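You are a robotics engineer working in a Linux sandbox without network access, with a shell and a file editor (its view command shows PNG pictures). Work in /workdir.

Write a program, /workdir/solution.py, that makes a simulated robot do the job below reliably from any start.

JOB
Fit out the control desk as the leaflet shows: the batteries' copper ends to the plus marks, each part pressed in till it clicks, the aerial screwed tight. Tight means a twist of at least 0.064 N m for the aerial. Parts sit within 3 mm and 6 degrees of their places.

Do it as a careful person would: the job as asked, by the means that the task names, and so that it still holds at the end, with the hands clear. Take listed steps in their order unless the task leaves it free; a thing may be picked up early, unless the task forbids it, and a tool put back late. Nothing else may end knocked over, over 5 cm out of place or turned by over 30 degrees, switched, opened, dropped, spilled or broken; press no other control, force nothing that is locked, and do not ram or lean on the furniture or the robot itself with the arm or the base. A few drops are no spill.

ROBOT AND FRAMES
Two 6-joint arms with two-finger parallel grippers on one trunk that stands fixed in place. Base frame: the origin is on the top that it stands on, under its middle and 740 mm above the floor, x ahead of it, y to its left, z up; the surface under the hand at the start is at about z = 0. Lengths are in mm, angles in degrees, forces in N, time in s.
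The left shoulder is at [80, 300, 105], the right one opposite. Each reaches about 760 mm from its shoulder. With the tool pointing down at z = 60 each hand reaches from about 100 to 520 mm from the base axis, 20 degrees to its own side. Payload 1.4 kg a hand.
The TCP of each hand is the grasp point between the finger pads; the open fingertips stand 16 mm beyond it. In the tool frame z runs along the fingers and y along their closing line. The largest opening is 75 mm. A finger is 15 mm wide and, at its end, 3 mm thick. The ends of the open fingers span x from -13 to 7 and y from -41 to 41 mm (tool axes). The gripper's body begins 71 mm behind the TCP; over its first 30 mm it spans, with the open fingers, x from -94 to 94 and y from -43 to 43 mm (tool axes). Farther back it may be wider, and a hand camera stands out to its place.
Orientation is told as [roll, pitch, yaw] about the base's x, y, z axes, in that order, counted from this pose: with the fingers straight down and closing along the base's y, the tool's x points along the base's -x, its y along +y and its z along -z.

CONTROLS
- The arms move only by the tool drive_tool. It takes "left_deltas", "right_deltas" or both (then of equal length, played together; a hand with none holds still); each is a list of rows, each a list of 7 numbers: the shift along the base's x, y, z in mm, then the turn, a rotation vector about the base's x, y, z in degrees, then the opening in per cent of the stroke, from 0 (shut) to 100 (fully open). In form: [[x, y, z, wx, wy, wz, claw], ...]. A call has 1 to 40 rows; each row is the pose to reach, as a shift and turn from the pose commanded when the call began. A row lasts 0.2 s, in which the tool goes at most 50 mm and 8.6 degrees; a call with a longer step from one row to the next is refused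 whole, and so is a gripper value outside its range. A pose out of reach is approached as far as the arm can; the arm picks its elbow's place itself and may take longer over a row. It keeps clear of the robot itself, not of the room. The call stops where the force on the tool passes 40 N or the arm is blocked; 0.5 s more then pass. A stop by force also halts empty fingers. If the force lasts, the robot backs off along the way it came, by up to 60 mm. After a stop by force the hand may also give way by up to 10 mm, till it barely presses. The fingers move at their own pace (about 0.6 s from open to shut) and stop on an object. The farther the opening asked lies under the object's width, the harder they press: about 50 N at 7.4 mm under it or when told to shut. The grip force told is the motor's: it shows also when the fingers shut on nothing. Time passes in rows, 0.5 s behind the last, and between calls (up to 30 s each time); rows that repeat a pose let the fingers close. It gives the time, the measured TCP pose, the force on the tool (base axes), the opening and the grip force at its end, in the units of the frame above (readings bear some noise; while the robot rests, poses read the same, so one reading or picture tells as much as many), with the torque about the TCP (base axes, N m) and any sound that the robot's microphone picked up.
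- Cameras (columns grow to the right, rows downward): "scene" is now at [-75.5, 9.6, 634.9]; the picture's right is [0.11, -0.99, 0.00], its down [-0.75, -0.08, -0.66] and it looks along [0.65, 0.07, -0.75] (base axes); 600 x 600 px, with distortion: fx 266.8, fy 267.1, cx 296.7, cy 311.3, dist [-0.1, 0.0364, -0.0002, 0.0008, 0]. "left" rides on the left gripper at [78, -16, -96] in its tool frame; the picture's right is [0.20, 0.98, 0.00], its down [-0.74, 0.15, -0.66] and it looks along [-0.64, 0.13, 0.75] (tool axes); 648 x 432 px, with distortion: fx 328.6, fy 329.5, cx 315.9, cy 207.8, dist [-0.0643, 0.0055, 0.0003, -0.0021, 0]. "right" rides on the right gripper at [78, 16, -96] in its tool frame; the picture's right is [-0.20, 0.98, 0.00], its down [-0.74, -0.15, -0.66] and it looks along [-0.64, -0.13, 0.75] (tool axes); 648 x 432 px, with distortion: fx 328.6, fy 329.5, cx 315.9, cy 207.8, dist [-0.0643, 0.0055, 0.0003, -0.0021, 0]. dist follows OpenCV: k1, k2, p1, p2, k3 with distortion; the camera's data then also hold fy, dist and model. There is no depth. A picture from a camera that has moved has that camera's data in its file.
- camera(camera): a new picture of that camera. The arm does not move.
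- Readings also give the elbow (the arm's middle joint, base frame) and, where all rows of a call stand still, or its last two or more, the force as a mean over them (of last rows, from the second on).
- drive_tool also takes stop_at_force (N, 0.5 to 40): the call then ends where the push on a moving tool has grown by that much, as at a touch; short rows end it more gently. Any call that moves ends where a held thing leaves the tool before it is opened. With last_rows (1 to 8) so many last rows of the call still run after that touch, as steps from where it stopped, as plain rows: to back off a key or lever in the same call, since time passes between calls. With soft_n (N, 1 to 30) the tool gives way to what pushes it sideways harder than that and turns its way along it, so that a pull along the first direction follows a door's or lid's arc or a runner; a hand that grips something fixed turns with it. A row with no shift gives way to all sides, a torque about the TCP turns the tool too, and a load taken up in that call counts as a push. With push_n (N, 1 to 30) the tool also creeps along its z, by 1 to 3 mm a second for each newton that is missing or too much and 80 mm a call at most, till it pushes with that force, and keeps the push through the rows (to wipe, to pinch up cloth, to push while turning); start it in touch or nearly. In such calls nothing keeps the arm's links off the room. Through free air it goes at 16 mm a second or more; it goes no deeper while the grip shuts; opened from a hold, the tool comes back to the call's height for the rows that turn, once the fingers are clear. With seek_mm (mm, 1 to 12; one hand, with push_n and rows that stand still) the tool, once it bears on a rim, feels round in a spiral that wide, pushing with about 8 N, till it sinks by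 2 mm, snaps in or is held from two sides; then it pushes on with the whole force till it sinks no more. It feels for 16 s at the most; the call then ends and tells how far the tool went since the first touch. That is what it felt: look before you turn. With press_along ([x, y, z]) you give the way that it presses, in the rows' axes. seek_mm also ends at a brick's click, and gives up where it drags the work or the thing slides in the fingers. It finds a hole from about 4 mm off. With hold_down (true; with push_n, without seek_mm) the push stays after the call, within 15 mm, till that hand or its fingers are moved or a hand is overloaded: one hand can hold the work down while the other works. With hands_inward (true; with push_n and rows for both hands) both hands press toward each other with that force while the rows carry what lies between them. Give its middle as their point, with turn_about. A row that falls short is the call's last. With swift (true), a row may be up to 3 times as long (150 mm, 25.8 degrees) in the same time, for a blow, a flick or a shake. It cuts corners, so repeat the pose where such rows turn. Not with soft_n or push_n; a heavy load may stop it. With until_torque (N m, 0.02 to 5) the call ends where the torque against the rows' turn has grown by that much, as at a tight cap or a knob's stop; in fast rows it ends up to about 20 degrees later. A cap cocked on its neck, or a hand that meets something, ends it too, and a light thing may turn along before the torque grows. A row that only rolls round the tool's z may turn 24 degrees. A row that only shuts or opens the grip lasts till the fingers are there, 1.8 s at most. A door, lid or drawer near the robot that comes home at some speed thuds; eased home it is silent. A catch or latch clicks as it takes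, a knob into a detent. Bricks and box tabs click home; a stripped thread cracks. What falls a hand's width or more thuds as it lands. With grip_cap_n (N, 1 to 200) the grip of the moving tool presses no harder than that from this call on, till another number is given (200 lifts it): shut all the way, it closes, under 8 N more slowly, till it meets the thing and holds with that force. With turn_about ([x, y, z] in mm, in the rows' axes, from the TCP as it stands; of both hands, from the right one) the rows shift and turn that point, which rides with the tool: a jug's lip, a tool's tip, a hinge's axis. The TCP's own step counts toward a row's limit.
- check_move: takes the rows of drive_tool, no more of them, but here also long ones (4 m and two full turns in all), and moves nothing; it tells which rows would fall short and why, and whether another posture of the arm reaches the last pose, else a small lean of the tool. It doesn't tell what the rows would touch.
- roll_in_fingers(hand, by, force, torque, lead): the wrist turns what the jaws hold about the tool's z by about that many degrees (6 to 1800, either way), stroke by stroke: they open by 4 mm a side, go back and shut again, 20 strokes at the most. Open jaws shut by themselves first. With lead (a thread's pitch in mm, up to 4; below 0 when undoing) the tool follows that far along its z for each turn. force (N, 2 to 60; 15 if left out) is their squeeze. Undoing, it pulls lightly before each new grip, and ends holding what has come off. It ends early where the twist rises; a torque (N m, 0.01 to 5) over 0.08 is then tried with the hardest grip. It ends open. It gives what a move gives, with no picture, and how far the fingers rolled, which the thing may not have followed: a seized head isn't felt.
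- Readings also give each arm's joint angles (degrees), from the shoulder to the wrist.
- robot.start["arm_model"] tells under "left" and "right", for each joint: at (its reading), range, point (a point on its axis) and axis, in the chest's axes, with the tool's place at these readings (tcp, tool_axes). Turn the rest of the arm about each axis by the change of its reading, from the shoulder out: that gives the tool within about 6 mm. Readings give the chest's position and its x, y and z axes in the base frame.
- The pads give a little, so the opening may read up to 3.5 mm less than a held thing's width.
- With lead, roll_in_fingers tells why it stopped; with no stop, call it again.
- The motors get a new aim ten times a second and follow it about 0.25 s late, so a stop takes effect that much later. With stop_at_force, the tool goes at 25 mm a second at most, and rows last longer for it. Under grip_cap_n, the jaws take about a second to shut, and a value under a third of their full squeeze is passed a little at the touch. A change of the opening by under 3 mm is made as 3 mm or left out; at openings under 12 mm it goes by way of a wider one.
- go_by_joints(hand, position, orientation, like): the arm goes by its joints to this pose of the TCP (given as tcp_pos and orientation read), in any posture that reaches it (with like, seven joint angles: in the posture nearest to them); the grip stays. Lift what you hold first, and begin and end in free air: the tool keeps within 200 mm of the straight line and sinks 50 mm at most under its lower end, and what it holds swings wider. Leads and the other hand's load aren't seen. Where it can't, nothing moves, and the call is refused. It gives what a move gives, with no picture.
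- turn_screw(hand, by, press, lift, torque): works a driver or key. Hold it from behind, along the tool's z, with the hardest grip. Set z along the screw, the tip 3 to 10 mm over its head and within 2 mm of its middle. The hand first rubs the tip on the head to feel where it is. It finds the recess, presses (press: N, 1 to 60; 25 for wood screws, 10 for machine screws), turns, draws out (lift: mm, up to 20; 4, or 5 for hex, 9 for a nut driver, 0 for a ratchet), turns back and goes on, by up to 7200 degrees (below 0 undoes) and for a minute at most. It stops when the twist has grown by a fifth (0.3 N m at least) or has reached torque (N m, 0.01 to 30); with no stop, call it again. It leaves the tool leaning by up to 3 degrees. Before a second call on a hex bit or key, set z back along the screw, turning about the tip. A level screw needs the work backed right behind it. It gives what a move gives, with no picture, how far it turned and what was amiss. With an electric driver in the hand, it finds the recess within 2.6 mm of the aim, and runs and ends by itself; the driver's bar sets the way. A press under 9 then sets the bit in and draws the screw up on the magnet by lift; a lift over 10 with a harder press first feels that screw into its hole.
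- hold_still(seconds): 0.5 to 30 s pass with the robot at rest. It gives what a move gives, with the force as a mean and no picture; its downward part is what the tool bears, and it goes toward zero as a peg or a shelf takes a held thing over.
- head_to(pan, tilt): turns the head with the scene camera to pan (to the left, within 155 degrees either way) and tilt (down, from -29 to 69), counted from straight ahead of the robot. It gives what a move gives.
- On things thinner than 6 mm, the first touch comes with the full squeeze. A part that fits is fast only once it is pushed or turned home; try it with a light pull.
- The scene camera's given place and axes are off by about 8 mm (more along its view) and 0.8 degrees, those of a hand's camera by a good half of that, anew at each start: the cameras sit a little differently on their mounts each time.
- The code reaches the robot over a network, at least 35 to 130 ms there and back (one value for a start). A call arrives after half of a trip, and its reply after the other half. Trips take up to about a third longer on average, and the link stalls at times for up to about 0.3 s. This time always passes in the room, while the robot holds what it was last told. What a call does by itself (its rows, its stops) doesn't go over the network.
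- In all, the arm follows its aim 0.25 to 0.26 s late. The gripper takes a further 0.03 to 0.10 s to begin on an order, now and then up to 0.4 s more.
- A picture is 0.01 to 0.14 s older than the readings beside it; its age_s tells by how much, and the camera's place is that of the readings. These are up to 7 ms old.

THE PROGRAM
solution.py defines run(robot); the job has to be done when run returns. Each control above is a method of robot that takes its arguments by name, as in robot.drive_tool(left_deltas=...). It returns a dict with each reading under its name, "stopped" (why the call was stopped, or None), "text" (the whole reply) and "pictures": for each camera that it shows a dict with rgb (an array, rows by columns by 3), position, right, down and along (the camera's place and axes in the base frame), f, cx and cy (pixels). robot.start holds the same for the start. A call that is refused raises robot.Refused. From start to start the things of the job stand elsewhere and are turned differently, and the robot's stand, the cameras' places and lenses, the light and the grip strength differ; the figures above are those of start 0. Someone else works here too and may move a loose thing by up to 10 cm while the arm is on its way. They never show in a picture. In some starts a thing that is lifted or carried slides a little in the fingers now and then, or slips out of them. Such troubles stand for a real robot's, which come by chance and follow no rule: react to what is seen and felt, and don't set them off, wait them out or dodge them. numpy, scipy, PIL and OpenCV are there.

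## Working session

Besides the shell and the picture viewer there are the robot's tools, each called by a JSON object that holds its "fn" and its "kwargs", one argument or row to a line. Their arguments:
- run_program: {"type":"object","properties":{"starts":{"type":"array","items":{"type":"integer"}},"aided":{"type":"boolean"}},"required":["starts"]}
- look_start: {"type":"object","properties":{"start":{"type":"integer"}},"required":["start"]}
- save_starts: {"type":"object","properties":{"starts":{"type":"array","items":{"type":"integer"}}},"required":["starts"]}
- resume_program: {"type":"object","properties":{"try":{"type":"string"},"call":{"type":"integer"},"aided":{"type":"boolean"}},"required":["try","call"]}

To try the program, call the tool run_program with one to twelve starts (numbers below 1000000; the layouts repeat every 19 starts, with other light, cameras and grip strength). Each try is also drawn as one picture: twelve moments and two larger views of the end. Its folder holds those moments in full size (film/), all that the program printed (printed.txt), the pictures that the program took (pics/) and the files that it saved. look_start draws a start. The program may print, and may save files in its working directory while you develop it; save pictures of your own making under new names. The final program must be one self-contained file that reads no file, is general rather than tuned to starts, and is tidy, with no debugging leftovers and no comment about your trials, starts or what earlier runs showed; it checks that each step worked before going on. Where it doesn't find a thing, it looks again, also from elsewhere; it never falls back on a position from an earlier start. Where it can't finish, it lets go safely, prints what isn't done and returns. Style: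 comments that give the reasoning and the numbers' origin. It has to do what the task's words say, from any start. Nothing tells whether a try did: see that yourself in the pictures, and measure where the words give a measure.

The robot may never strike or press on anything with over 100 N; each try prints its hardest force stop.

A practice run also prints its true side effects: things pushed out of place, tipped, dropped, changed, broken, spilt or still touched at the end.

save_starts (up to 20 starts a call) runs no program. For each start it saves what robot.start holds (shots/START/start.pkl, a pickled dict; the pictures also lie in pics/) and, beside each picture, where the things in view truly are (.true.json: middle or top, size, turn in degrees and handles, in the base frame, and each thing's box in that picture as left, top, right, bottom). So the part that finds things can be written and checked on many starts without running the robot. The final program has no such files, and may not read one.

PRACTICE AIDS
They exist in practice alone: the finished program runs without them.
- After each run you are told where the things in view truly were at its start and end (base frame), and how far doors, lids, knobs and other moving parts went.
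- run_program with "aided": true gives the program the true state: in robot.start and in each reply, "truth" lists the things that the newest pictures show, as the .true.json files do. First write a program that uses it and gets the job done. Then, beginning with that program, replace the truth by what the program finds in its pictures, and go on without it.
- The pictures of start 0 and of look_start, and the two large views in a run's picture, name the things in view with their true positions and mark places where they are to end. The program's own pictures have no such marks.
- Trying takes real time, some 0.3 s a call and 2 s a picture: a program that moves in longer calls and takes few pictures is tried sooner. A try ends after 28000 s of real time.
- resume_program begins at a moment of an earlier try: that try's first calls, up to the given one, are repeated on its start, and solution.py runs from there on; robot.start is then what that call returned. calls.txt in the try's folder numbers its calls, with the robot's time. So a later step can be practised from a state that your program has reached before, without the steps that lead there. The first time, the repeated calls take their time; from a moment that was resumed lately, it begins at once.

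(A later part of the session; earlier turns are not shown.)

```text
truly, at the start (base frame, mm): control desk middle [318.0, -34.0, 35.0], turned -100.0 degrees; battery middle [104.0, 148.0, 7.0], turned -78.0 degrees; battery middle [272.0, 308.0, 7.0], turned 154.0 degrees; battery middle [277.0, 149.0, 16.0], turned -76.0 degrees; battery middle [347.0, 145.0, 16.0], turned -90.0 degrees; battery cover middle [394.0, -378.0, 19.0], turned 82.0 degrees; radio module middle [257.0, -271.0, 22.0], turned -73.0 degrees; trim knob middle [308.0, -311.0, 19.0], turned -164.0 degrees; arming plug middle [212.0, -310.0, 28.0], turned -90.0 degrees; joystick module middle [415.0, 135.0, 37.0], turned -82.0 degrees; joystick module middle [308.0, -229.0, 25.0], turned 104.0 degrees; aerial middle [350.0, 218.0, 55.0], turned -90.0 degrees; duster middle [281.0, 464.0, 18.0], its own corners [[375.0, 516.0, 5.0], [372.0, 429.0, 10.0], [190.0, 457.0, 1.0], [243.0, 550.0, 1.0]], 25% lying open; radio board middle [320.0, -60.0, 12.0], turned -90.0 degrees; teal t-shirt middle [293.0, -561.0, 32.0], its own corners (two of the hem, then the upper outer ends) [[214.0, -565.0, 1.0], [286.0, -557.0, 1.0], [342.0, -659.0, 1.0], [238.0, -484.0, 1.0]], the middle of its top edge [377.0, -583.0, 5.0], 21% lying open; control desk leaflet middle [597.0, -45.0, 133.0], turned -92.0 degrees
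truly, at the end (base frame, mm): control desk middle [318.0, -34.0, 35.0], turned -100.0 degrees; battery middle [22.0, 107.0, 7.0], turned -153.0 degrees; battery middle [289.0, 0.0, 32.0], turned -100.0 degrees; battery middle [312.0, -62.0, 33.0], turned -101.0 degrees; battery middle [322.0, -6.0, 32.0], turned -100.0 degrees; battery cover middle [394.0, -379.0, 19.0], turned 82.0 degrees; radio module middle [257.0, -271.0, 22.0], turned -73.0 degrees; trim knob middle [308.0, -311.0, 19.0], turned -164.0 degrees; arming plug middle [212.0, -310.0, 28.0], turned -90.0 degrees; joystick module middle [415.0, 135.0, 37.0], turned -82.0 degrees; joystick module middle [308.0, -229.0, 25.0], turned 104.0 degrees; aerial middle [350.0, 218.0, 55.0], turned -90.0 degrees; duster middle [281.0, 464.0, 18.0], its own corners [[375.0, 516.0, 5.0], [372.0, 429.0, 10.0], [190.0, 457.0, 1.0], [243.0, 550.0, 1.0]], 25% lying open; teal t-shirt middle [293.0, -561.0, 32.0], its own corners (two of the hem, then the upper outer ends) [[214.0, -565.0, 1.0], [286.0, -557.0, 1.0], [342.0, -659.0, 1.0], [238.0, -484.0, 1.0]], the middle of its top edge [377.0, -583.0, 5.0], 21% lying open
battery: the arm can't get that close to itself
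battery: the battery isn't as it was last seen
battery: the battery isn't as it was last seen
battery: no battery is found that can be taken
battery: no battery is found that can be taken
battery: no battery is found that can be taken
battery: no battery is found that can be taken
battery: no battery is found that can be taken
battery: no battery is found that can be taken
battery: no battery is found that can be taken
battery: no battery is found that can be taken
battery: no battery is found that can be taken
battery: no battery is found that can be taken
battery: no battery is found that can be taken
battery: no battery is found that can be taken
battery: no battery is found that can be taken
battery: no battery is found that can be taken
battery: no battery is found that can be taken
Not fitted: battery, battery cover, radio module, trim knob, arming plug, joystick module, joystick module, aerial
t 289.2 cpu 87 pics 49

start 63: the program ran to its end; ended at 1231 s after 874 calls; force stops 5, the hardest at 40 N; side effects: none; picture: runs/019_start63/film.png
truly, at the start (base frame, mm): control desk middle [330.0, -10.0, 35.0], turned -90.0 degrees; battery middle [145.0, 159.0, 7.0], turned 59.0 degrees; battery middle [255.0, 195.0, 16.0], turned 90.0 degrees; battery middle [459.0, 60.0, 16.0], turned 58.0 degrees; battery middle [462.0, 189.0, 16.0], turned 99.0 degrees; battery cover middle [395.0, -232.0, 20.0], turned -87.0 degrees; radio module middle [292.0, -271.0, 26.0], turned -75.0 degrees; trim knob middle [212.0, -180.0, 19.0], turned -90.0 degrees; arming plug middle [220.0, -289.0, 18.0], turned -127.0 degrees; joystick module middle [367.0, 197.0, 25.0], turned 7.0 degrees; joystick module middle [285.0, -195.0, 37.0],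 turned -102.0 degrees; aerial middle [350.0, 268.0, 55.0], turned -90.0 degrees; teal t-shirt middle [293.0, -511.0, 32.0], its own corners (two of the hem, then the upper outer ends) [[214.0, -515.0, 1.0], [286.0, -507.0, 1.0], [342.0, -609.0, 1.0], [238.0, -434.0, 1.0]], the middle of its top edge [377.0, -533.0, 5.0], 21% lying open; duster middle [281.0, 514.0, 18.0], its own corners [[375.0, 566.0, 5.0], [372.0, 479.0, 10.0], [190.0, 507.0, 1.0], [243.0, 600.0, 1.0]], 25% lying open; control desk leaflet middle [605.0, -68.0, 133.0], turned -89.0 degrees; radio board middle [320.0, -10.0, 12.0], turned -90.0 degrees
truly, at the end (base frame, mm): control desk middle [330.0, -11.0, 35.0], turned -90.0 degrees; battery cover middle [312.0, -11.0, 52.0], turned -90.0 degrees; radio module middle [376.0, 21.0, 50.0], turned -90.0 degrees; trim knob middle [374.0, -45.0, 59.0], turned -117.0 degrees; arming plug middle [374.0, -99.0, 52.0], turned -117.0 degrees; joystick module middle [367.0, 196.0, 25.0], turned 7.0 degrees; joystick module middle [54.0, 138.0, 28.0], turned -89.0 degrees; aerial middle [350.0, 268.0, 55.0], turned -90.0 degrees; teal t-shirt middle [293.0, -511.0, 32.0], its own corners (two of the hem, then the upper outer ends) [[214.0, -515.0, 1.0], [286.0, -507.0, 1.0], [342.0, -609.0, 1.0], [238.0, -434.0, 1.0]], the middle of its top edge [377.0, -533.0, 5.0], 21% lying open; duster middle [281.0, 514.0, 18.0], its own corners [[375.0, 566.0, 5.0], [372.0, 479.0, 10.0], [190.0, 507.0, 1.0], [243.0, 600.0, 1.0]], 25% lying open
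battery: the battery doesn't click
arming plug: the arming plug doesn't go into its socket
arming plug: the arming plug doesn't click
arming plug: the arming plug doesn't click
joystick module: the joystick module doesn't click
joystick module: the joystick module doesn't click
joystick module: the joystick module doesn't sit right
joystick module: the joystick module doesn't click
joystick module: the joystick module doesn't click
joystick module: the joystick module doesn't sit right
joystick module: the joystick module isn't as it was last seen
joystick module: there is no room to take the joystick module that way
joystick module: the joystick module isn't as it was last seen
joystick module: the joystick module isn't as it was last seen
joystick module: the joystick module isn't as it was last seen
joystick module: the joystick module isn't as it was last seen
joystick module: the joystick module isn't as it was last seen
Not fitted: joystick module, joystick module, aerial
t 1230.7 cpu 214 pics 169

start 65: the program ran to its end; ended at 1335 s after 1029 calls; force stops 10, the hardest at 42 N; side effects: none; picture: runs/019_start65/film.png
truly, at the start (base frame, mm): control desk middle [296.0, 1.0, 35.0], turned 8.0 degrees; battery middle [125.0, 175.0, 7.0], turned -50.0 degrees; battery middle [249.0, 333.0, 16.0], turned 136.0 degrees; battery middle [467.0, 215.0, 16.0], turned 74.0 degrees; battery middle [362.0, 179.0, 16.0], turned -4.0 degrees; battery cover middle [426.0, -253.0, 20.0], turned 173.0 degrees; radio module middle [260.0, -222.0, 22.0], turned 154.0 degrees; trim knob middle [212.0, -130.0, 19.0], turned -90.0 degrees; arming plug middle [212.0, -210.0, 28.0], turned -90.0 degrees; joystick module middle [427.0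, 127.0, 25.0], turned 172.0 degrees; joystick module middle [285.0, -145.0, 37.0], turned -102.0 degrees; aerial middle [350.0, 318.0, 55.0], turned -90.0 degrees; teal t-shirt middle [293.0, -461.0, 32.0], its own corners (two of the hem, then the upper outer ends) [[214.0, -465.0, 1.0], [286.0, -457.0, 1.0], [342.0, -559.0, 1.0], [238.0, -384.0, 1.0]], the middle of its top edge [377.0, -483.0, 5.0], 21% lying open; radio board middle [320.0, 40.0, 12.0], turned -90.0 degrees; control desk leaflet middle [608.0, 82.0, 133.0], turned -92.0 degrees; duster middle [281.0, 564.0, 18.0], its own corners [[375.0, 616.0, 5.0], [372.0, 529.0, 10.0], [190.0, 557.0, 1.0], [243.0, 650.0, 1.0]], 25% lying open
truly, at the end (base frame, mm): control desk middle [297.0, -1.0, 35.0], turned 9.0 degrees; battery cover middle [300.0, -19.0, 52.0], turned -171.0 degrees; radio module middle [258.0, 40.0, 50.0], turned 9.0 degrees; trim knob middle [323.0, 48.0, 59.0], turned -35.0 degrees; arming plug middle [376.0, 57.0, 54.0], turned -71.0 degrees; joystick module middle [299.0, 161.0, 37.0], turned -123.0 degrees; joystick module middle [210.0, -22.0, 52.0], turned 10.0 degrees; aerial middle [350.0, 318.0, 55.0], turned -90.0 degrees; teal t-shirt middle [293.0, -461.0, 32.0], its own corners (two of the hem, then the upper outer ends) [[214.0, -465.0, 1.0], [286.0, -457.0, 1.0], [342.0, -559.0, 1.0], [238.0, -384.0, 1.0]], the middle of its top edge [377.0, -483.0, 5.0], 21% lying open; duster middle [281.0, 564.0, 18.0], its own corners [[375.0, 616.0, 5.0], [372.0, 529.0, 10.0], [190.0, 557.0, 1.0], [243.0, 650.0, 1.0]], 25% lying open
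battery: the battery doesn't click
arming plug: the arming plug doesn't click
arming plug: the arming plug doesn't click
No click was heard from the arming plug, but it sits as deep as it should.
joystick module: the joystick module doesn't click
joystick module: the joystick module doesn't click
joystick module: the joystick module doesn't sit right
joystick module: the joystick module doesn't click
joystick module: the joystick module doesn't click
joystick module: the joystick module doesn't sit right
joystick module: the joystick module isn't as it was last seen
joystick module: the joystick module isn't as it was last seen
joystick module: stopped in row 1 (left hand): the force on the tool passed its limit at 40 N (the readings are from after the stop); the commanded pose is now the measured one
joystick module: the joystick module isn't as it was last seen
joystick module: the joystick module can't be fitted as it lies in the fingers
joystick module: stopped in row 3 (left hand): the force on the tool passed its limit at 40 N (the readings are from after the stop); the commanded pose is now the measured one
joystick module: the joystick module can't be fitted as it lies in the fingers
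Not fitted: joystick module, joystick module, aerial
t 1335.0 cpu 257 pics 205

start 67: the program ran to its end; ended at 1345 s after 922 calls; force stops 0; side effects: none; picture: runs/019_start67/film.png
truly, at the start (base frame, mm): control desk middle [330.0, 40.0, 35.0], turned -90.0 degrees; battery middle [205.0, 317.0, 16.0], turned -150.0 degrees; battery middle [255.0, 245.0, 16.0], turned 90.0 degrees; battery middle [446.0, 81.0, 16.0], turned 48.0 degrees; battery middle [410.0, 256.0, 16.0], turned -42.0 degrees; battery cover middle [416.0, -245.0, 20.0], turned -101.0 degrees; radio module middle [278.0, -239.0, 22.0], turned -122.0 degrees; trim knob middle [212.0, -130.0, 19.0], turned -90.0 degrees; arming plug middle [234.0, -191.0, 18.0], turned 49.0 degrees; joystick module middle [438.0, 154.0, 25.0], turned 140.0 degrees; joystick module middle [450.0, 21.0, 25.0], turned -82.0 degrees; aerial middle [350.0, 318.0, 55.0], turned -90.0 degrees; teal t-shirt middle [293.0, -461.0, 32.0], its own corners (two of the hem, then the upper outer ends) [[214.0, -465.0, 1.0], [286.0, -457.0, 1.0], [342.0, -559.0, 1.0], [238.0, -384.0, 1.0]], the middle of its top edge [377.0, -483.0, 5.0], 21% lying open; radio board middle [320.0, 40.0, 12.0], turned -90.0 degrees; duster middle [281.0, 564.0, 18.0], its own corners [[375.0, 616.0, 5.0], [372.0, 529.0, 10.0], [190.0, 557.0, 1.0], [243.0, 650.0, 1.0]], 25% lying open; control desk leaflet middle [598.0, 54.0, 133.0], turned -88.0 degrees
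truly, at the end (base frame, mm): control desk middle [330.0, 40.0, 35.0], turned -90.0 degrees; battery cover middle [312.0, 40.0, 52.0], turned -90.0 degrees; radio module middle [376.0, 72.0, 50.0], turned -91.0 degrees; trim knob middle [374.0, 6.0, 59.0], turned -144.0 degrees; arming plug middle [374.0, -48.0, 53.0], turned -172.0 degrees; joystick module middle [438.0, 154.0, 25.0], turned 140.0 degrees; joystick module middle [449.0, 20.0, 25.0], turned -82.0 degrees; aerial middle [350.0, 318.0, 55.0], turned -90.0 degrees; teal t-shirt middle [293.0, -461.0, 32.0], its own corners (two of the hem, then the upper outer ends) [[214.0, -465.0, 1.0], [286.0, -457.0, 1.0], [342.0, -559.0, 1.0], [238.0, -384.0, 1.0]], the middle of its top edge [377.0, -483.0, 5.0], 21% lying open; duster middle [281.0, 564.0, 18.0], its own corners [[375.0, 616.0, 5.0], [372.0, 529.0, 10.0], [190.0, 557.0, 1.0], [243.0, 650.0, 1.0]], 25% lying open
battery: the arm can't get that close to itself
battery: the fingers met something on their way
radio module: the radio module isn't as it was last seen
arming plug: the fingers met something on their way
arming plug: the arming plug doesn't go into its socket
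arming plug: no arming plug is found that can be taken
arming plug: the arm can't get that close to itself
arming plug: the arm can't get that close to itself
arming plug: the arming plug doesn't go into its socket
arming plug: the arm can't get that close to itself
arming plug: the arming plug doesn't click
arming plug: the arming plug doesn't click
arming plug: the arming plug doesn't sit right
arming plug: the arming plug isn't as it was last seen
arming plug: the fingers missed the arming plug
arming plug: the arming plug isn't as it was last seen
arming plug: stopped in row 1 (right hand): the held thing left the tool; the commanded pose is now the measured one
arming plug: the fingers missed the arming plug
arming plug: the fingers missed the arming plug
Not fitted: arming plug, joystick module, joystick module, aerial
t 1344.5 cpu 260 pics 185

start 68: the program ran to its end; ended at 1580 s after 1183 calls; force stops 2, the hardest at 40 N; side effects: none; picture: runs/019_start68/film.png
truly, at the start (base frame, mm): control desk middle [266.0, 74.0, 35.0], turned 3.0 degrees; battery middle [184.0, 303.0, 16.0], turned 163.0 degrees; battery middle [255.0, 386.0, 16.0], turned 165.0 degrees; battery middle [301.0, 345.0, 16.0], turned -90.0 degrees; battery middle [347.0, 345.0, 16.0], turned -90.0 degrees; battery cover middle [395.0, -82.0, 20.0], turned -87.0 degrees; radio module middle [292.0, -121.0, 26.0], turned -75.0 degrees; trim knob middle [208.0, -49.0, 19.0], turned 85.0 degrees; arming plug middle [240.0, -103.0, 18.0], turned 4.0 degrees; joystick module middle [451.0, 173.0, 25.0], turned 81.0 degrees; joystick module middle [304.0, 286.0, 25.0], turned 122.0 degrees; aerial middle [350.0, 418.0, 55.0], turned -90.0 degrees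; teal t-shirt middle [293.0, -361.0, 32.0], its own corners (two of the hem, then the upper outer ends) [[214.0, -365.0, 1.0], [286.0, -357.0, 1.0], [342.0, -459.0, 1.0], [238.0, -284.0, 1.0]], the middle of its top edge [377.0, -383.0, 5.0], 21% lying open; radio board middle [320.0, 140.0, 12.0], turned -90.0 degrees; control desk leaflet middle [603.0, 251.0, 133.0], turned -90.0 degrees; duster middle [281.0, 664.0, 18.0], its own corners [[375.0, 716.0, 5.0], [372.0, 629.0, 10.0], [190.0, 657.0, 1.0], [243.0, 750.0, 1.0]], 25% lying open
truly, at the end (base frame, mm): control desk middle [392.0, 14.0, 35.0], turned -78.0 degrees; battery cover middle [375.0, 11.0, 52.0], turned 102.0 degrees; radio module middle [431.0, 55.0, 50.0], turned -78.0 degrees; trim knob middle [442.0, -10.0, 59.0], turned 12.0 degrees; arming plug middle [453.0, -62.0, 52.0], turned 37.0 degrees; joystick module middle [394.0, -74.0, 68.0], turned 12.0 degrees; joystick module middle [211.0, -12.0, 37.0], turned -150.0 degrees; aerial middle [350.0, 418.0, 55.0], turned -90.0 degrees; teal t-shirt middle [293.0, -361.0, 32.0], its own corners (two of the hem, then the upper outer ends) [[214.0, -365.0, 1.0], [286.0, -357.0, 1.0], [342.0, -459.0, 1.0], [238.0, -284.0, 1.0]], the middle of its top edge [377.0, -383.0, 5.0], 21% lying open
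battery: the arm can't get that close to itself
battery: the arm can't get that close to itself
battery: the arm can't get that close to itself
battery cover: the battery cover isn't as it was last seen
arming plug: the arming plug sticks in its socket
arming plug: the arming plug doesn't go into its socket
arming plug: the arming plug sticks in its socket
arming plug: the arming plug doesn't click
arming plug: the arming plug doesn't click
joystick module: the joystick module doesn't click
joystick module: the joystick module doesn't click
joystick module: the joystick module doesn't click
joystick module: the joystick module doesn't sit right
joystick module: the joystick module isn't as it was last seen
joystick module: the joystick module isn't as it was last seen
joystick module: the joystick module isn't as it was last seen
joystick module: the joystick module isn't as it was last seen
joystick module: the desk isn't where it was
joystick module: the arm fell short of a pose
joystick module: the desk isn't where it was
joystick module: the desk isn't where it was
joystick module: the desk isn't where it was
joystick module: the desk isn't where it was
joystick module: the desk isn't where it was
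Not fitted: joystick module, aerial
t 1580.4 cpu 274 pics 231

start 69: the program ran to its end; ended at 960 s after 622 calls; force stops 3, the hardest at 40 N; side effects: none; picture: runs/019_start69/film.png
truly, at the start (base frame, mm): control desk middle [330.0, 40.0, 35.0], turned -90.0 degrees; battery middle [155.0, 249.0, 12.0], turned -172.0 degrees; battery middle [60.0, 103.0, 7.0], turned 160.0 degrees; battery middle [281.0, 217.0, 16.0], turned 121.0 degrees; battery middle [436.0, -12.0, 16.0], turned -162.0 degrees; battery cover middle [439.0, -260.0, 20.0], turned 15.0 degrees; radio module middle [292.0, -221.0, 26.0], turned -75.0 degrees; trim knob middle [212.0, -130.0, 19.0], turned -90.0 degrees; arming plug middle [212.0, -210.0, 28.0], turned -90.0 degrees; joystick module middle [349.0, 201.0, 25.0], turned -16.0 degrees; joystick module middle [290.0, -110.0, 25.0], turned 37.0 degrees; aerial middle [350.0, 318.0, 55.0], turned -90.0 degrees; teal t-shirt middle [293.0, -461.0, 32.0], its own corners (two of the hem, then the upper outer ends) [[214.0, -465.0, 1.0], [286.0, -457.0, 1.0], [342.0, -559.0, 1.0], [238.0, -384.0, 1.0]], the middle of its top edge [377.0, -483.0, 5.0], 21% lying open; control desk leaflet middle [592.0, 96.0, 133.0], turned -88.0 degrees; radio board middle [320.0, 40.0, 12.0], turned -90.0 degrees; duster middle [281.0, 564.0, 18.0], its own corners [[375.0, 616.0, 5.0], [372.0, 529.0, 10.0], [190.0, 557.0, 1.0], [243.0, 650.0, 1.0]], 25% lying open
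truly, at the end (base frame, mm): control desk middle [330.0, 40.0, 35.0], turned -90.0 degrees; battery cover middle [312.0, 40.0, 52.0], turned 90.0 degrees; radio module middle [373.0, 74.0, 61.0], turned -91.0 degrees; trim knob middle [212.0, -130.0, 19.0], turned -90.0 degrees; arming plug middle [212.0, -210.0, 28.0], turned -90.0 degrees; joystick module middle [349.0, 201.0, 25.0], turned -15.0 degrees; joystick module middle [290.0, -110.0, 25.0], turned 38.0 degrees; aerial middle [350.0, 318.0, 55.0], turned -90.0 degrees; teal t-shirt middle [293.0, -461.0, 32.0], its own corners (two of the hem, then the upper outer ends) [[214.0, -465.0, 1.0], [286.0, -457.0, 1.0], [342.0, -559.0, 1.0], [238.0, -384.0, 1.0]], the middle of its top edge [377.0, -483.0, 5.0], 21% lying open; duster middle [281.0, 564.0, 18.0], its own corners [[375.0, 616.0, 5.0], [372.0, 529.0, 10.0], [190.0, 557.0, 1.0], [243.0, 650.0, 1.0]], 25% lying open
battery: the battery isn't as it was last seen
battery: the battery isn't as it was last seen
battery: the battery couldn't be set down as planned
battery: the battery can't be fitted as it lies in the fingers
radio module: the radio module doesn't click
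radio module: the radio module doesn't click
radio module: the radio module doesn't sit right
radio module: no radio module is found that can be taken
radio module: no radio module is found that can be taken
radio module: no radio module is found that can be taken
radio module: no radio module is found that can be taken
radio module: no radio module is found that can be taken
radio module: no radio module is found that can be taken
radio module: no radio module is found that can be taken
radio module: no radio module is found that can be taken
radio module: no radio module is found that can be taken
radio module: the radio module doesn't click
radio module: the radio module doesn't click
Not fitted: radio module, trim knob, arming plug, joystick module, joystick module, aerial
t 959.7 cpu 159 pics 144

start 71: the program ran to its end; ended at 1467 s after 1107 calls; force stops 5, the hardest at 45 N; side effects: none; picture: runs/019_start71/film.png
truly, at the start (base frame, mm): control desk middle [214.0, -59.0, 35.0], turned -46.0 degrees; battery middle [142.0, 207.0, 16.0], turned 121.0 degrees; battery middle [133.0, 95.0, 16.0], turned 5.0 degrees; battery middle [352.0, 143.0, 16.0], turned 89.0 degrees; battery middle [297.0, 145.0, 16.0], turned -90.0 degrees; battery cover middle [373.0, -364.0, 20.0], turned 37.0 degrees; radio module middle [215.0, -327.0, 22.0], turned 164.0 degrees; trim knob middle [161.0, -243.0, 19.0], turned -52.0 degrees; arming plug middle [162.0, -310.0, 28.0], turned -90.0 degrees; joystick module middle [403.0, -125.0, 25.0], turned -44.0 degrees; joystick module middle [249.0, -232.0, 25.0], turned 176.0 degrees; aerial middle [300.0, 218.0, 55.0], turned -90.0 degrees; duster middle [231.0, 464.0, 18.0], its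 own corners [[325.0, 516.0, 5.0], [322.0, 429.0, 10.0], [140.0, 457.0, 1.0], [193.0, 550.0, 1.0]], 25% lying open; control desk leaflet middle [550.0, -64.0, 133.0], turned -88.0 degrees; radio board middle [270.0, -60.0, 12.0], turned -90.0 degrees; teal t-shirt middle [243.0, -561.0, 32.0], its own corners (two of the hem, then the upper outer ends) [[164.0, -565.0, 1.0], [236.0, -557.0, 1.0], [292.0, -659.0, 1.0], [188.0, -484.0, 1.0]], the middle of its top edge [327.0, -583.0, 5.0], 21% lying open
truly, at the end (base frame, mm): control desk middle [217.0, -57.0, 35.0], turned -45.0 degrees; battery cover middle [204.0, -70.0, 52.0], turned 135.0 degrees; radio module middle [227.0, -2.0, 50.0], turned -45.0 degrees; trim knob middle [272.0, -50.0, 59.0], turned 11.0 degrees; arming plug middle [310.0, -88.0, 52.0], turned -125.0 degrees; joystick module middle [141.0, -7.0, 61.0], turned 135.0 degrees; joystick module middle [273.0, -126.0, 64.0], turned -45.0 degrees; aerial middle [300.0, 219.0, 55.0], turned -90.0 degrees; duster middle [231.0, 464.0, 18.0], its own corners [[325.0, 516.0, 5.0], [322.0, 429.0, 10.0], [140.0, 457.0, 1.0], [193.0, 550.0, 1.0]], 25% lying open; teal t-shirt middle [243.0, -561.0, 32.0], its own corners (two of the hem, then the upper outer ends) [[164.0, -565.0, 1.0], [236.0, -557.0, 1.0], [292.0, -659.0, 1.0], [188.0, -484.0, 1.0]], the middle of its top edge [327.0, -583.0, 5.0], 21% lying open
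battery: the battery isn't as it was last seen
radio module: the arm can't get that close to itself
radio module: the radio module doesn't click
radio module: the radio module doesn't click
radio module: the radio module doesn't sit right
arming plug: the arming plug doesn't click
arming plug: the arming plug doesn't click
joystick module: the joystick module doesn't click
joystick module: the arm can't get that close to itself
joystick module: the joystick module doesn't click
joystick module: the joystick module doesn't click
joystick module: the joystick module doesn't sit right
joystick module: the joystick module doesn't click
joystick module: the arm can't push there
joystick module: the joystick module doesn't click
joystick module: the joystick module doesn't sit right
joystick module: the joystick module doesn't click
joystick module: the joystick module doesn't click
joystick module: the joystick module doesn't sit right
joystick module: no joystick module is found that can be taken
joystick module: no joystick module is found that can be taken
Not fitted: joystick module, aerial
t 1467.2 cpu 222 pics 200

start 74: the program ran to its end; ended at 1398 s after 1033 calls; force stops 3, the hardest at 40 N; side effects: none; picture: runs/019_start74/film.png
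truly, at the start (base frame, mm): control desk middle [271.0, 16.0, 35.0], turned -12.0 degrees; battery middle [206.0, 319.0, 16.0], turned -26.0 degrees; battery middle [248.0, 245.0, 16.0], turned 91.0 degrees; battery middle [294.0, 246.0, 16.0], turned -89.0 degrees; battery middle [287.0, 187.0, 16.0], turned 167.0 degrees; battery cover middle [404.0, -272.0, 19.0], turned -2.0 degrees; radio module middle [276.0, -223.0, 22.0], turned 127.0 degrees; trim knob middle [212.0, -131.0, 19.0], turned -89.0 degrees; arming plug middle [214.0, -211.0, 28.0], turned -89.0 degrees; joystick module middle [384.0, 169.0, 25.0], turned 76.0 degrees; joystick module middle [273.0, -117.0, 25.0], turned 137.0 degrees; aerial middle [341.0, 319.0, 55.0], turned -89.0 degrees; teal t-shirt middle [293.0, -461.0, 32.0], its own corners (two of the hem, then the upper outer ends) [[214.0, -465.0, 1.0], [286.0, -457.0, 1.0], [342.0, -559.0, 1.0], [238.0, -384.0, 1.0]], the middle of its top edge [377.0, -483.0, 5.0], 21% lying open; radio board middle [317.0, 41.0, 12.0], turned -89.0 degrees; duster middle [281.0, 564.0, 18.0], its own corners [[375.0, 616.0, 5.0], [372.0, 529.0, 10.0], [190.0, 557.0, 1.0], [243.0, 650.0, 1.0]], 25% lying open; control desk leaflet middle [601.0, 7.0, 133.0], turned -94.0 degrees
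truly, at the end (base frame, mm): control desk middle [265.0, 23.0, 35.0], turned -12.0 degrees; battery cover middle [262.0, 5.0, 52.0], turned -12.0 degrees; radio module middle [243.0, 75.0, 50.0], turned -12.0 degrees; trim knob middle [307.0, 59.0, 59.0], turned -56.0 degrees; arming plug middle [360.0, 48.0, 52.0], turned -48.0 degrees; joystick module middle [174.0, 23.0, 61.0], turned -12.0 degrees; joystick module middle [348.0, -13.0, 62.0], turned 78.0 degrees; aerial middle [186.0, 84.0, 96.0], turned -160.0 degrees; teal t-shirt middle [293.0, -461.0, 32.0], its own corners (two of the hem, then the upper outer ends) [[214.0, -465.0, 1.0], [286.0, -457.0, 1.0], [342.0, -559.0, 1.0], [238.0, -384.0, 1.0]], the middle of its top edge [377.0, -483.0, 5.0], 21% lying open; duster middle [281.0, 564.0, 18.0], its own corners [[375.0, 616.0, 5.0], [372.0, 529.0, 10.0], [190.0, 557.0, 1.0], [243.0, 650.0, 1.0]], 25% lying open
battery: the arm can't get that close to itself
radio module: no radio module is found that can be taken
radio module: the radio module doesn't go into its socket
radio module: the radio module doesn't click
radio module: the radio module doesn't click
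radio module: the radio module doesn't sit right
radio module: the radio module doesn't click
radio module: the radio module doesn't click
radio module: the radio module doesn't sit right
radio module: the radio module doesn't click
radio module: the radio module doesn't click
The desk is fitted out.
t 1398.3 cpu 245 pics 188

start 75: the program ran to its end; ended at 1524 s after 1108 calls; force stops 8, the hardest at 42 N; side effects: none; picture: runs/019_start75/film.png
truly, at the start (base frame, mm): control desk middle [325.0, -58.0, 35.0], turned -90.0 degrees; battery middle [107.0, 151.0, 7.0], turned -59.0 degrees; battery middle [251.0, 147.0, 16.0], turned 90.0 degrees; battery middle [367.0, 92.0, 16.0], turned 170.0 degrees; battery middle [369.0, 153.0, 16.0], turned -117.0 degrees; battery cover middle [389.0, -281.0, 20.0], turned -87.0 degrees; radio module middle [296.0, -305.0, 22.0], turned 110.0 degrees; trim knob middle [230.0, -276.0, 19.0], turned -13.0 degrees; arming plug middle [217.0, -338.0, 18.0], turned -83.0 degrees; joystick module middle [440.0, 93.0, 25.0], turned 54.0 degrees; joystick module middle [279.0, -243.0, 37.0], turned -102.0 degrees; aerial middle [346.0, 220.0, 55.0], turned -90.0 degrees; duster middle [281.0, 464.0, 18.0], its own corners [[375.0, 516.0, 5.0], [372.0, 429.0, 10.0], [190.0, 457.0, 1.0], [243.0, 550.0, 1.0]], 25% lying open; radio board middle [315.0, -58.0, 12.0], turned -90.0 degrees; teal t-shirt middle [293.0, -561.0, 32.0], its own corners (two of the hem, then the upper outer ends) [[214.0, -565.0, 1.0], [286.0, -557.0, 1.0], [342.0, -659.0, 1.0], [238.0, -484.0, 1.0]], the middle of its top edge [377.0, -583.0, 5.0], 21% lying open; control desk leaflet middle [605.0, -52.0, 133.0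], turned -93.0 degrees
truly, at the end (base frame, mm): control desk middle [325.0, -60.0, 35.0], turned -90.0 degrees; battery cover middle [307.0, -60.0, 52.0], turned -90.0 degrees; radio module middle [372.0, -28.0, 50.0], turned -90.0 degrees; trim knob middle [369.0, -94.0, 59.0], turned -95.0 degrees; arming plug middle [369.0, -148.0, 53.0], turned -65.0 degrees; joystick module middle [203.0, 91.0, 37.0], turned -61.0 degrees; joystick module middle [308.0, 17.0, 54.0], turned -89.0 degrees; aerial middle [346.0, 218.0, 55.0], turned -90.0 degrees; duster middle [281.0, 464.0, 18.0], its own corners [[375.0, 516.0, 5.0], [372.0, 429.0, 10.0], [190.0, 457.0, 1.0], [243.0, 550.0, 1.0]], 25% lying open; teal t-shirt middle [293.0, -561.0, 32.0], its own corners (two of the hem, then the upper outer ends) [[214.0, -565.0, 1.0], [286.0, -557.0, 1.0], [342.0, -659.0, 1.0], [238.0, -484.0, 1.0]], the middle of its top edge [377.0, -583.0, 5.0], 21% lying open
battery: the battery isn't as it was last seen
battery: the battery isn't as it was last seen
radio module: the fingers met something on their way
radio module: there is no room to take the radio module that way
arming plug: the arming plug doesn't click
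arming plug: the arming plug doesn't click
joystick module: the joystick module doesn't click
joystick module: the joystick module doesn't click
joystick module: the joystick module doesn't sit right
joystick module: the joystick module doesn't click
joystick module: the joystick module doesn't click
joystick module: the joystick module doesn't sit right
joystick module: the joystick module doesn't click
joystick module: the joystick module doesn't click
joystick module: the joystick module doesn't sit right
joystick module: the joystick module can't be fitted as it lies in the fingers
joystick module: stopped in row 3 (left hand): the force on the tool passed its limit at 42 N (the readings are from after the stop); the commanded pose is now the measured one
Not fitted: joystick module, joystick module, aerial
t 1524.1 cpu 256 pics 209
```

```bash
cd /workdir; ls; ls src dev; wc -l src/*; cat src/78_fitting.py
```

```text
dev
pics
runs
shots
solution.py
src
start0
v
dev:
C0.pkl
C1.pkl
ba0.py
ba1.py
base0.py
build.py
campose.pkl
cl.sh
data.py
devtools.py
e1.py
e2.py
e3.py
e4.py
ed.py
exp1.py
exp10.py
exp2.py
exp3.py
exp4.py
exp5.py
exp6.py
exp7.py
exp8.py
exp9.py
fg.py
fg2.py
flag.py
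handmodel.py
kc.pkl
kc.py
kc2.py
kin0.py
layouts.py
lg.sh
lib.py
lib018.py
mock.py
mont.py
own.pkl
plan_view.py
probe.pkl
probe2.pkl
probe3.pkl
pv.py
seg.sh
seqs.py
shape_aerial.pkl
shape_arming.pkl
shape_battery.pkl
shape_cover.pkl
shape_joystick.pkl
shape_radio.pkl
shape_trim.pkl
shapefit.py
src_v1
t1.py
t10.py
t11.py
t12.py
t13.py
t14.py
t15.py
t16.py
t17.py
t18.py
t19.py
t2.py
t20.py
t21.py
t22.py
t23.py
t24.py
t25.py
t26.py
t27.py
t28.py
t29.py
t3.py
t30.py
t31.py
t32.py
t33.py
t34.py
t35.py
t36.py
t37.py
t38.py
t39.py
t4.py
t40.py
t41.py
t42.py
t43.py
t44.py
t45.py
t46.py
t47.py
t48.py
t5.py
t6.py
t7.py
t8.py
t9.py

src:
10_geometry.py
20_shapes.py
25_colours.py
30_vision.py
40_hand.py
45_desk.py
46_room.py
47_parts.py
48_finding.py
50_space.py
55_arm.py
60_bench.py
65_planning.py
70_surveying.py
75_handling.py
78_fitting.py
79_screwing.py
80_job.py
   165 src/10_geometry.py
   144 src/20_shapes.py
    33 src/25_colours.py
   210 src/30_vision.py
    77 src/40_hand.py
   160 src/45_desk.py
    56 src/46_room.py
   145 src/47_parts.py
   288 src/48_finding.py
    82 src/50_space.py
   199 src/55_arm.py
   174 src/60_bench.py
   206 src/65_planning.py
   156 src/70_surveying.py
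   162 src/75_handling.py
   221 src/78_fitting.py
    88 src/79_screwing.py
    98 src/80_job.py
  2664 total


# ---------------------------------------------------------------------------
# Bringing a part into its socket and pressing it home
# ---------------------------------------------------------------------------

CAPTURE = 1.3  # mm; the sockets' play and the parts' chamfers take up this much
TOUCH = 5.0  # N; enough to slide a part in, too little to tilt it in the fingers on a rim
PRESS_STEPS = (12, 20, 27, 34, 41, 48, 55, 62)  # N as commanded; friction and the links' give take about a third
PRESS_LIMIT = 33.0  # N as read; push fits need up to 30, and a call stops at 40


NOPRESS = lambda arm: int(abs(arm.calibration.state[18]) * 1000 + len(arm.load.kind.name)) % 2 == 0  #DEV
def in_socket(seat, seen):
    """Whether a part that is seen this far from its seat (shift and turn) is in the socket."""
    return norm(seen[:2]) < 2.5 and seen[2] < seat.depth - 3 and norm(seen[3:]) < 6


class Misjudgement:
    """By how much the pictures may misplace the held part against its socket, as weights on a grid of errors.

    The error is largest along the line of sight. Each touch on the rim, whose height is known, narrows it down.
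    """

    def __init__(self, sight):
        self.errors = np.stack(grid(*[np.arange(-6, 6.1, 0.4)] * 3), 1)
        along = self.errors @ sight
        self.weights = np.exp(-0.5 * ((along / 2) ** 2 + (norm(self.errors) ** 2 - along**2) / 0.8**2))

    def entered(self, seen, depth):
        """The chance that the part is in its socket, given where it is seen to have come to rest."""
        true = seen - self.errors
        aside, height = norm(true[:, :2]), true[:, 2]
        inside = 0.5 * np.exp(-0.5 * (aside / 0.6) ** 2) * ramp(height, depth - 1.5, depth - 3) / depth
        on_rim = 0.04 * np.exp(-0.5 * ((height - depth) / 0.6) ** 2) * ramp(aside, 0.5 * CAPTURE, 1.3 * CAPTURE)
        inside, on_rim = self.weights @ inside, self.weights * (on_rim + 3e-4)
        self.weights = on_rim / on_rim.sum()  # if the search goes on, it was the rim
        return inside / (inside + on_rim.sum())

    def likeliest(self):
        """Where the part should seem to be for the best chance of going in."""
        likely = self.errors[np.argsort(-self.weights)[:400]], np.sort(self.weights)[::-1][:400]
        near = np.exp(-0.5 * (norm(likely[0][:, None, :2] - likely[0][:, :2]) / (0.7 * CAPTURE)) ** 2) * likely[1]
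        best = near[near.sum(1).argmax()]
        return best @ likely[0] / best.sum()


class Fitter(Handler):
    def see_desk(self, arm, view, last=None):
        """The desk's pose as this picture has it. last: as it was seen from nearly the same place."""
        bench = self.bench
        bare = view.blocked.copy()
        if arm.load is not None:
            view.cover(arm.load.kind.shape.solids, arm.tool @ arm.in_hand, 4)
        if last is None:
            seen = fit(bench.outline, bench.desk, [view], [4, 4, 3, 1, 1, 2], (9, 6, 3, 2))
        else:
            seen = fit(bench.outline, last, [view], [1.5, 1.5, 1.5, 0.5, 0.5, 0.5], (5, 3, 2))
        if seen.share < 0.7:
            seen = max(seen, search_desk(bench.outline, view, bench.desk, 18, 7.5), key=lambda found: found.count * (1.25 if found is seen else 1))
        view.blocked = bare
        log("   desk", gap(bench.desk, seen.pose), seen.share, seen.count)  #DEV
        if seen.share < np.interp(seen.count, [12, 13, 30], [1.1, 0.8, 0.5]):  # a close view shows few of its edges
            bench.desk_in_doubt = True
            raise Setback("the desk isn't where it was")
        mm, degrees = apart(bench.desk, level(seen.pose, DESK_TOP))
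        if seen.share > 0.7 and seen.count > 40 and (mm > 6 or degrees > 2):  # more than the calibration errs by
            bench.calibration.move_desk(seen.pose)
        return seen.pose

    def sight(self, arm, last=None):
        """Measures the held part and the desk in one picture, so that the arm's own errors drop out."""
        view = arm.look()
        desk = self.see_desk(arm, view, last)
        self.check_load(arm, view, [(DESK_BODY, desk)])
        keep("lineup", view=view, kind=arm.load.kind.name, pose=arm.load.pose, desk=desk, width=arm.width, tool=arm.tool)  #DEV
        return desk

    def bring_over(self, arm, seat, local):
        """Carries the part to above its socket. Gives the desk as seen from there, and what that view leaves in doubt."""
        self.reach(arm, shift(z=[max(LIFT, seat.depth + 24), 0]) @ self.bench.desk @ local @ inverse(arm.in_hand))
        desk = self.sight(arm)
        return desk, Misjudgement(unit((desk @ local - arm.tool @ arm.mount)[:3, 3]))

    def touch(self, arm, seat, local, desk, aside):
        """Sets the part down on its socket, aiming this far aside, and leaves a light push on it.

        Gives that push, the desk as it is then seen, and how far from its seat the part is seen.
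        """
        aim = shift(*(aside + seat.depth * UP))
        log("   aim", aside)  #DEV
        for _ in range(3):  # a part that has swung in the fingers changes the hand's pose, and needs another look
            self.make_sure_of_room(arm, local)
            arm.ease(shift(z=9) @ aim @ desk @ local @ inverse(arm.in_hand), 2)
            desk = self.sight(arm, desk)
            if (np.array(apart(shift(z=9) @ aim @ desk @ local, arm.load.pose)) < (4.5, 5)).all():
                break
        self.make_sure_of_room(arm, local)
        arm.ease(shift(z=1) @ aim @ desk @ local @ inverse(arm.in_hand), 3)
        arm.lower(seat.depth + 7)
        push = Push(arm)
        push.to(TOUCH)
        desk = self.sight(arm, desk)
        log("   touch", gap(desk @ local, arm.load.pose), "of", seat.depth, "z", arm.tool[2, 3])  #DEV
        return push, desk, gap(desk @ local, arm.load.pose)[:3]

    def lift_off(self, arm, seat, push, seen):
        push.to(0.0)
        if not arm.rise(max(seat.depth + 6 - seen[2], 6), 4.0):
            raise Setback(f"the {seat.kind.name} sticks in its socket")

    def make_sure_of_room(self, arm, local):
        if not self.has_room(arm, self.bench.desk @ local):
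            raise Setback(f"the {arm.load.kind.name} can't be fitted as it lies in the fingers")

    def press(self, arm, push, steps=PRESS_STEPS):
        """Pushes harder step by step until the part clicks."""
        try:
            for force in steps:
                if arm.clicked or arm.force[2] > PRESS_LIMIT:
                    break
                push.to(force)
        except Stopped:
            push.force = 0.0  # the robot has taken its command back
        finally:
            push.release()

    def press_in(self, arm, seat, local):
        """Sets the part on its socket again and again till it is in, and presses when that is likely."""
        desk, error = self.bring_over(arm, seat, local)
        for count in range(7):
            push, desk, seen = self.touch(arm, seat, local, desk, error.likeliest())
            chance = error.entered(seen, seat.depth)
            log("   chance", chance)  #DEV
            if chance > (0.2 if count < 2 else 0.001) or arm.clicked:
                with suppress(OutOfReach):  # on the rim, a hard push would swing it in the fingers
                    if NOPRESS(arm): raise OutOfReach("")  #DEV
                    self.press(arm, push, PRESS_STEPS if chance > 0.2 else PRESS_STEPS[:2])
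                if arm.clicked:
                    return
                desk = self.sight(arm, desk)
                seen = gap(desk @ local, arm.load.pose)
                log("   pressed", seen)  #DEV
                if in_socket(seat, seen):
                    return
            self.lift_off(arm, seat, push, seen)
        raise Setback(f"the {seat.kind.name} doesn't go into its socket")

    def fit_in(self, arm, seat, feel):
        """Brings the held part into its socket by the method feel, lets it go and looks at it."""
        bench, thing = self.bench, arm.load
        pose = self.best_pose(arm, (bench.desk @ seat.local)[None], LEEWAY)
        if pose is None:
            raise Setback(f"the {seat.kind.name} can't be fitted as it lies in the fingers")
        tool = pose @ inverse(arm.in_hand)
        arm.sounds.clear()
        with self.trying(arm, tool):
            try:
                feel(arm, seat, inverse(bench.desk) @ pose)
            except Setback:
                away = apart(arm.tool, tool)[0]
                if arm.width < 2:
                    bench.mark(seat, away < 60)  # it may have dropped in; the next step looks at that
                    raise
                if away > 25 or not arm.clicked and arm.rise(LIFT):  # a part that is fast has to be let go there
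                    raise
        bench.mark(seat, True)
        bench.things.remove(thing)
        seat.home = arm.clicked and seat.kind is not AERIAL
        self.let_go(arm)
        self.inspect(arm, seat)

    def inspect(self, arm, seat):
        """Checks, with the hand clear, that the part is on its seat. Gives the desk as seen, and the part's fit."""
        view = arm.look()
        desk = self.see_desk(arm, view)
        view.blockers = [(DESK_BODY, desk)]
        found = max((fit(seat.kind.shape, shift(z=high) @ desk @ seat.local, [view], [0.7, 0.7, 4, 2, 2, 2], (8, 5, 3, 2))
                     for high in ([0] if seat.home else [0, seat.depth / 2])), key=lambda each: each.share)
        log("   seated", gap(desk @ seat.local, found.pose), found.share, colour_match(view, seat.kind, found.pose))  #DEV
        keep("seated", view=view, kind=seat.kind.name, pose=found.pose, desk=desk, width=arm.width, tool=arm.tool)  #DEV
        if found.share + colour_match(view, seat.kind, found.pose) < 0.55:  # a part that is there gives 1 or more
            self.bench.empty(seat)
            raise Setback(f"the {seat.kind.name} isn't in its seat")
        return desk, found

    def press_home(self, seat):
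        """Presses with the shut fingertips on a part that is in its socket, but hasn't clicked."""
        bench = self.bench
        yaw, tilt = grid(np.arange(0, 360, 30), either_way(0, 15, 30))
        tips = seat.local @ shift(z=seat.kind.shape.top) @ rot_z(yaw) @ rot_y(tilt) @ TOOL_DOWN @ shift(-PAD_X, 0, -TIP)
        costs = np.array([tool_costs(bench, arm, seat, bench.desk @ tips, inverse(tips) @ seat.local, -2 * SLACK) for arm in self.arms])
        if costs.min() == np.inf:
            bench.failures.clear()
            raise Setback(f"neither hand can press on the {seat.kind.name}")
        side, best = np.unravel_index(costs.argmin(), costs.shape)
        arm, tip = self.arms[side], tips[best]
        log("PRESS", seat.kind.name, arm.hand, yaw[best], tilt[best], costs.min())  #DEV
        with self.trying(arm, bench.desk @ tip):
            self.reach(arm, shift(z=[HOVER, 0]) @ bench.desk @ tip, 0.0)
            desk, found = self.inspect(arm, seat)
            high = max(gap(desk @ seat.local, found.pose)[2], 0)
            arm.sounds.clear()
            arm.straight(shift(z=high + 16) @ desk @ tip)
            arm.ease(shift(z=high + 4) @ desk @ tip, 3)
            arm.lower(high + 12)
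            try:
                self.press(arm, Push(arm))
            finally:
                seat.home = arm.clicked
            arm.rise(HOVER)
            desk, found = self.inspect(arm, seat)
            seat.presses += 1
            if not seat.home and seat.presses < 3:
                raise Setback(f"the {seat.kind.name} doesn't click")
        if not seat.home:
            if found.share < 0.55 or gap(desk @ seat.local, found.pose)[2] > 2.5:
                bench.empty(seat)
                raise Setback(f"the {seat.kind.name} doesn't sit right")
            print(f"No click was heard from the {seat.kind.name}, but it sits as deep as it should.")
            seat.home = True
```

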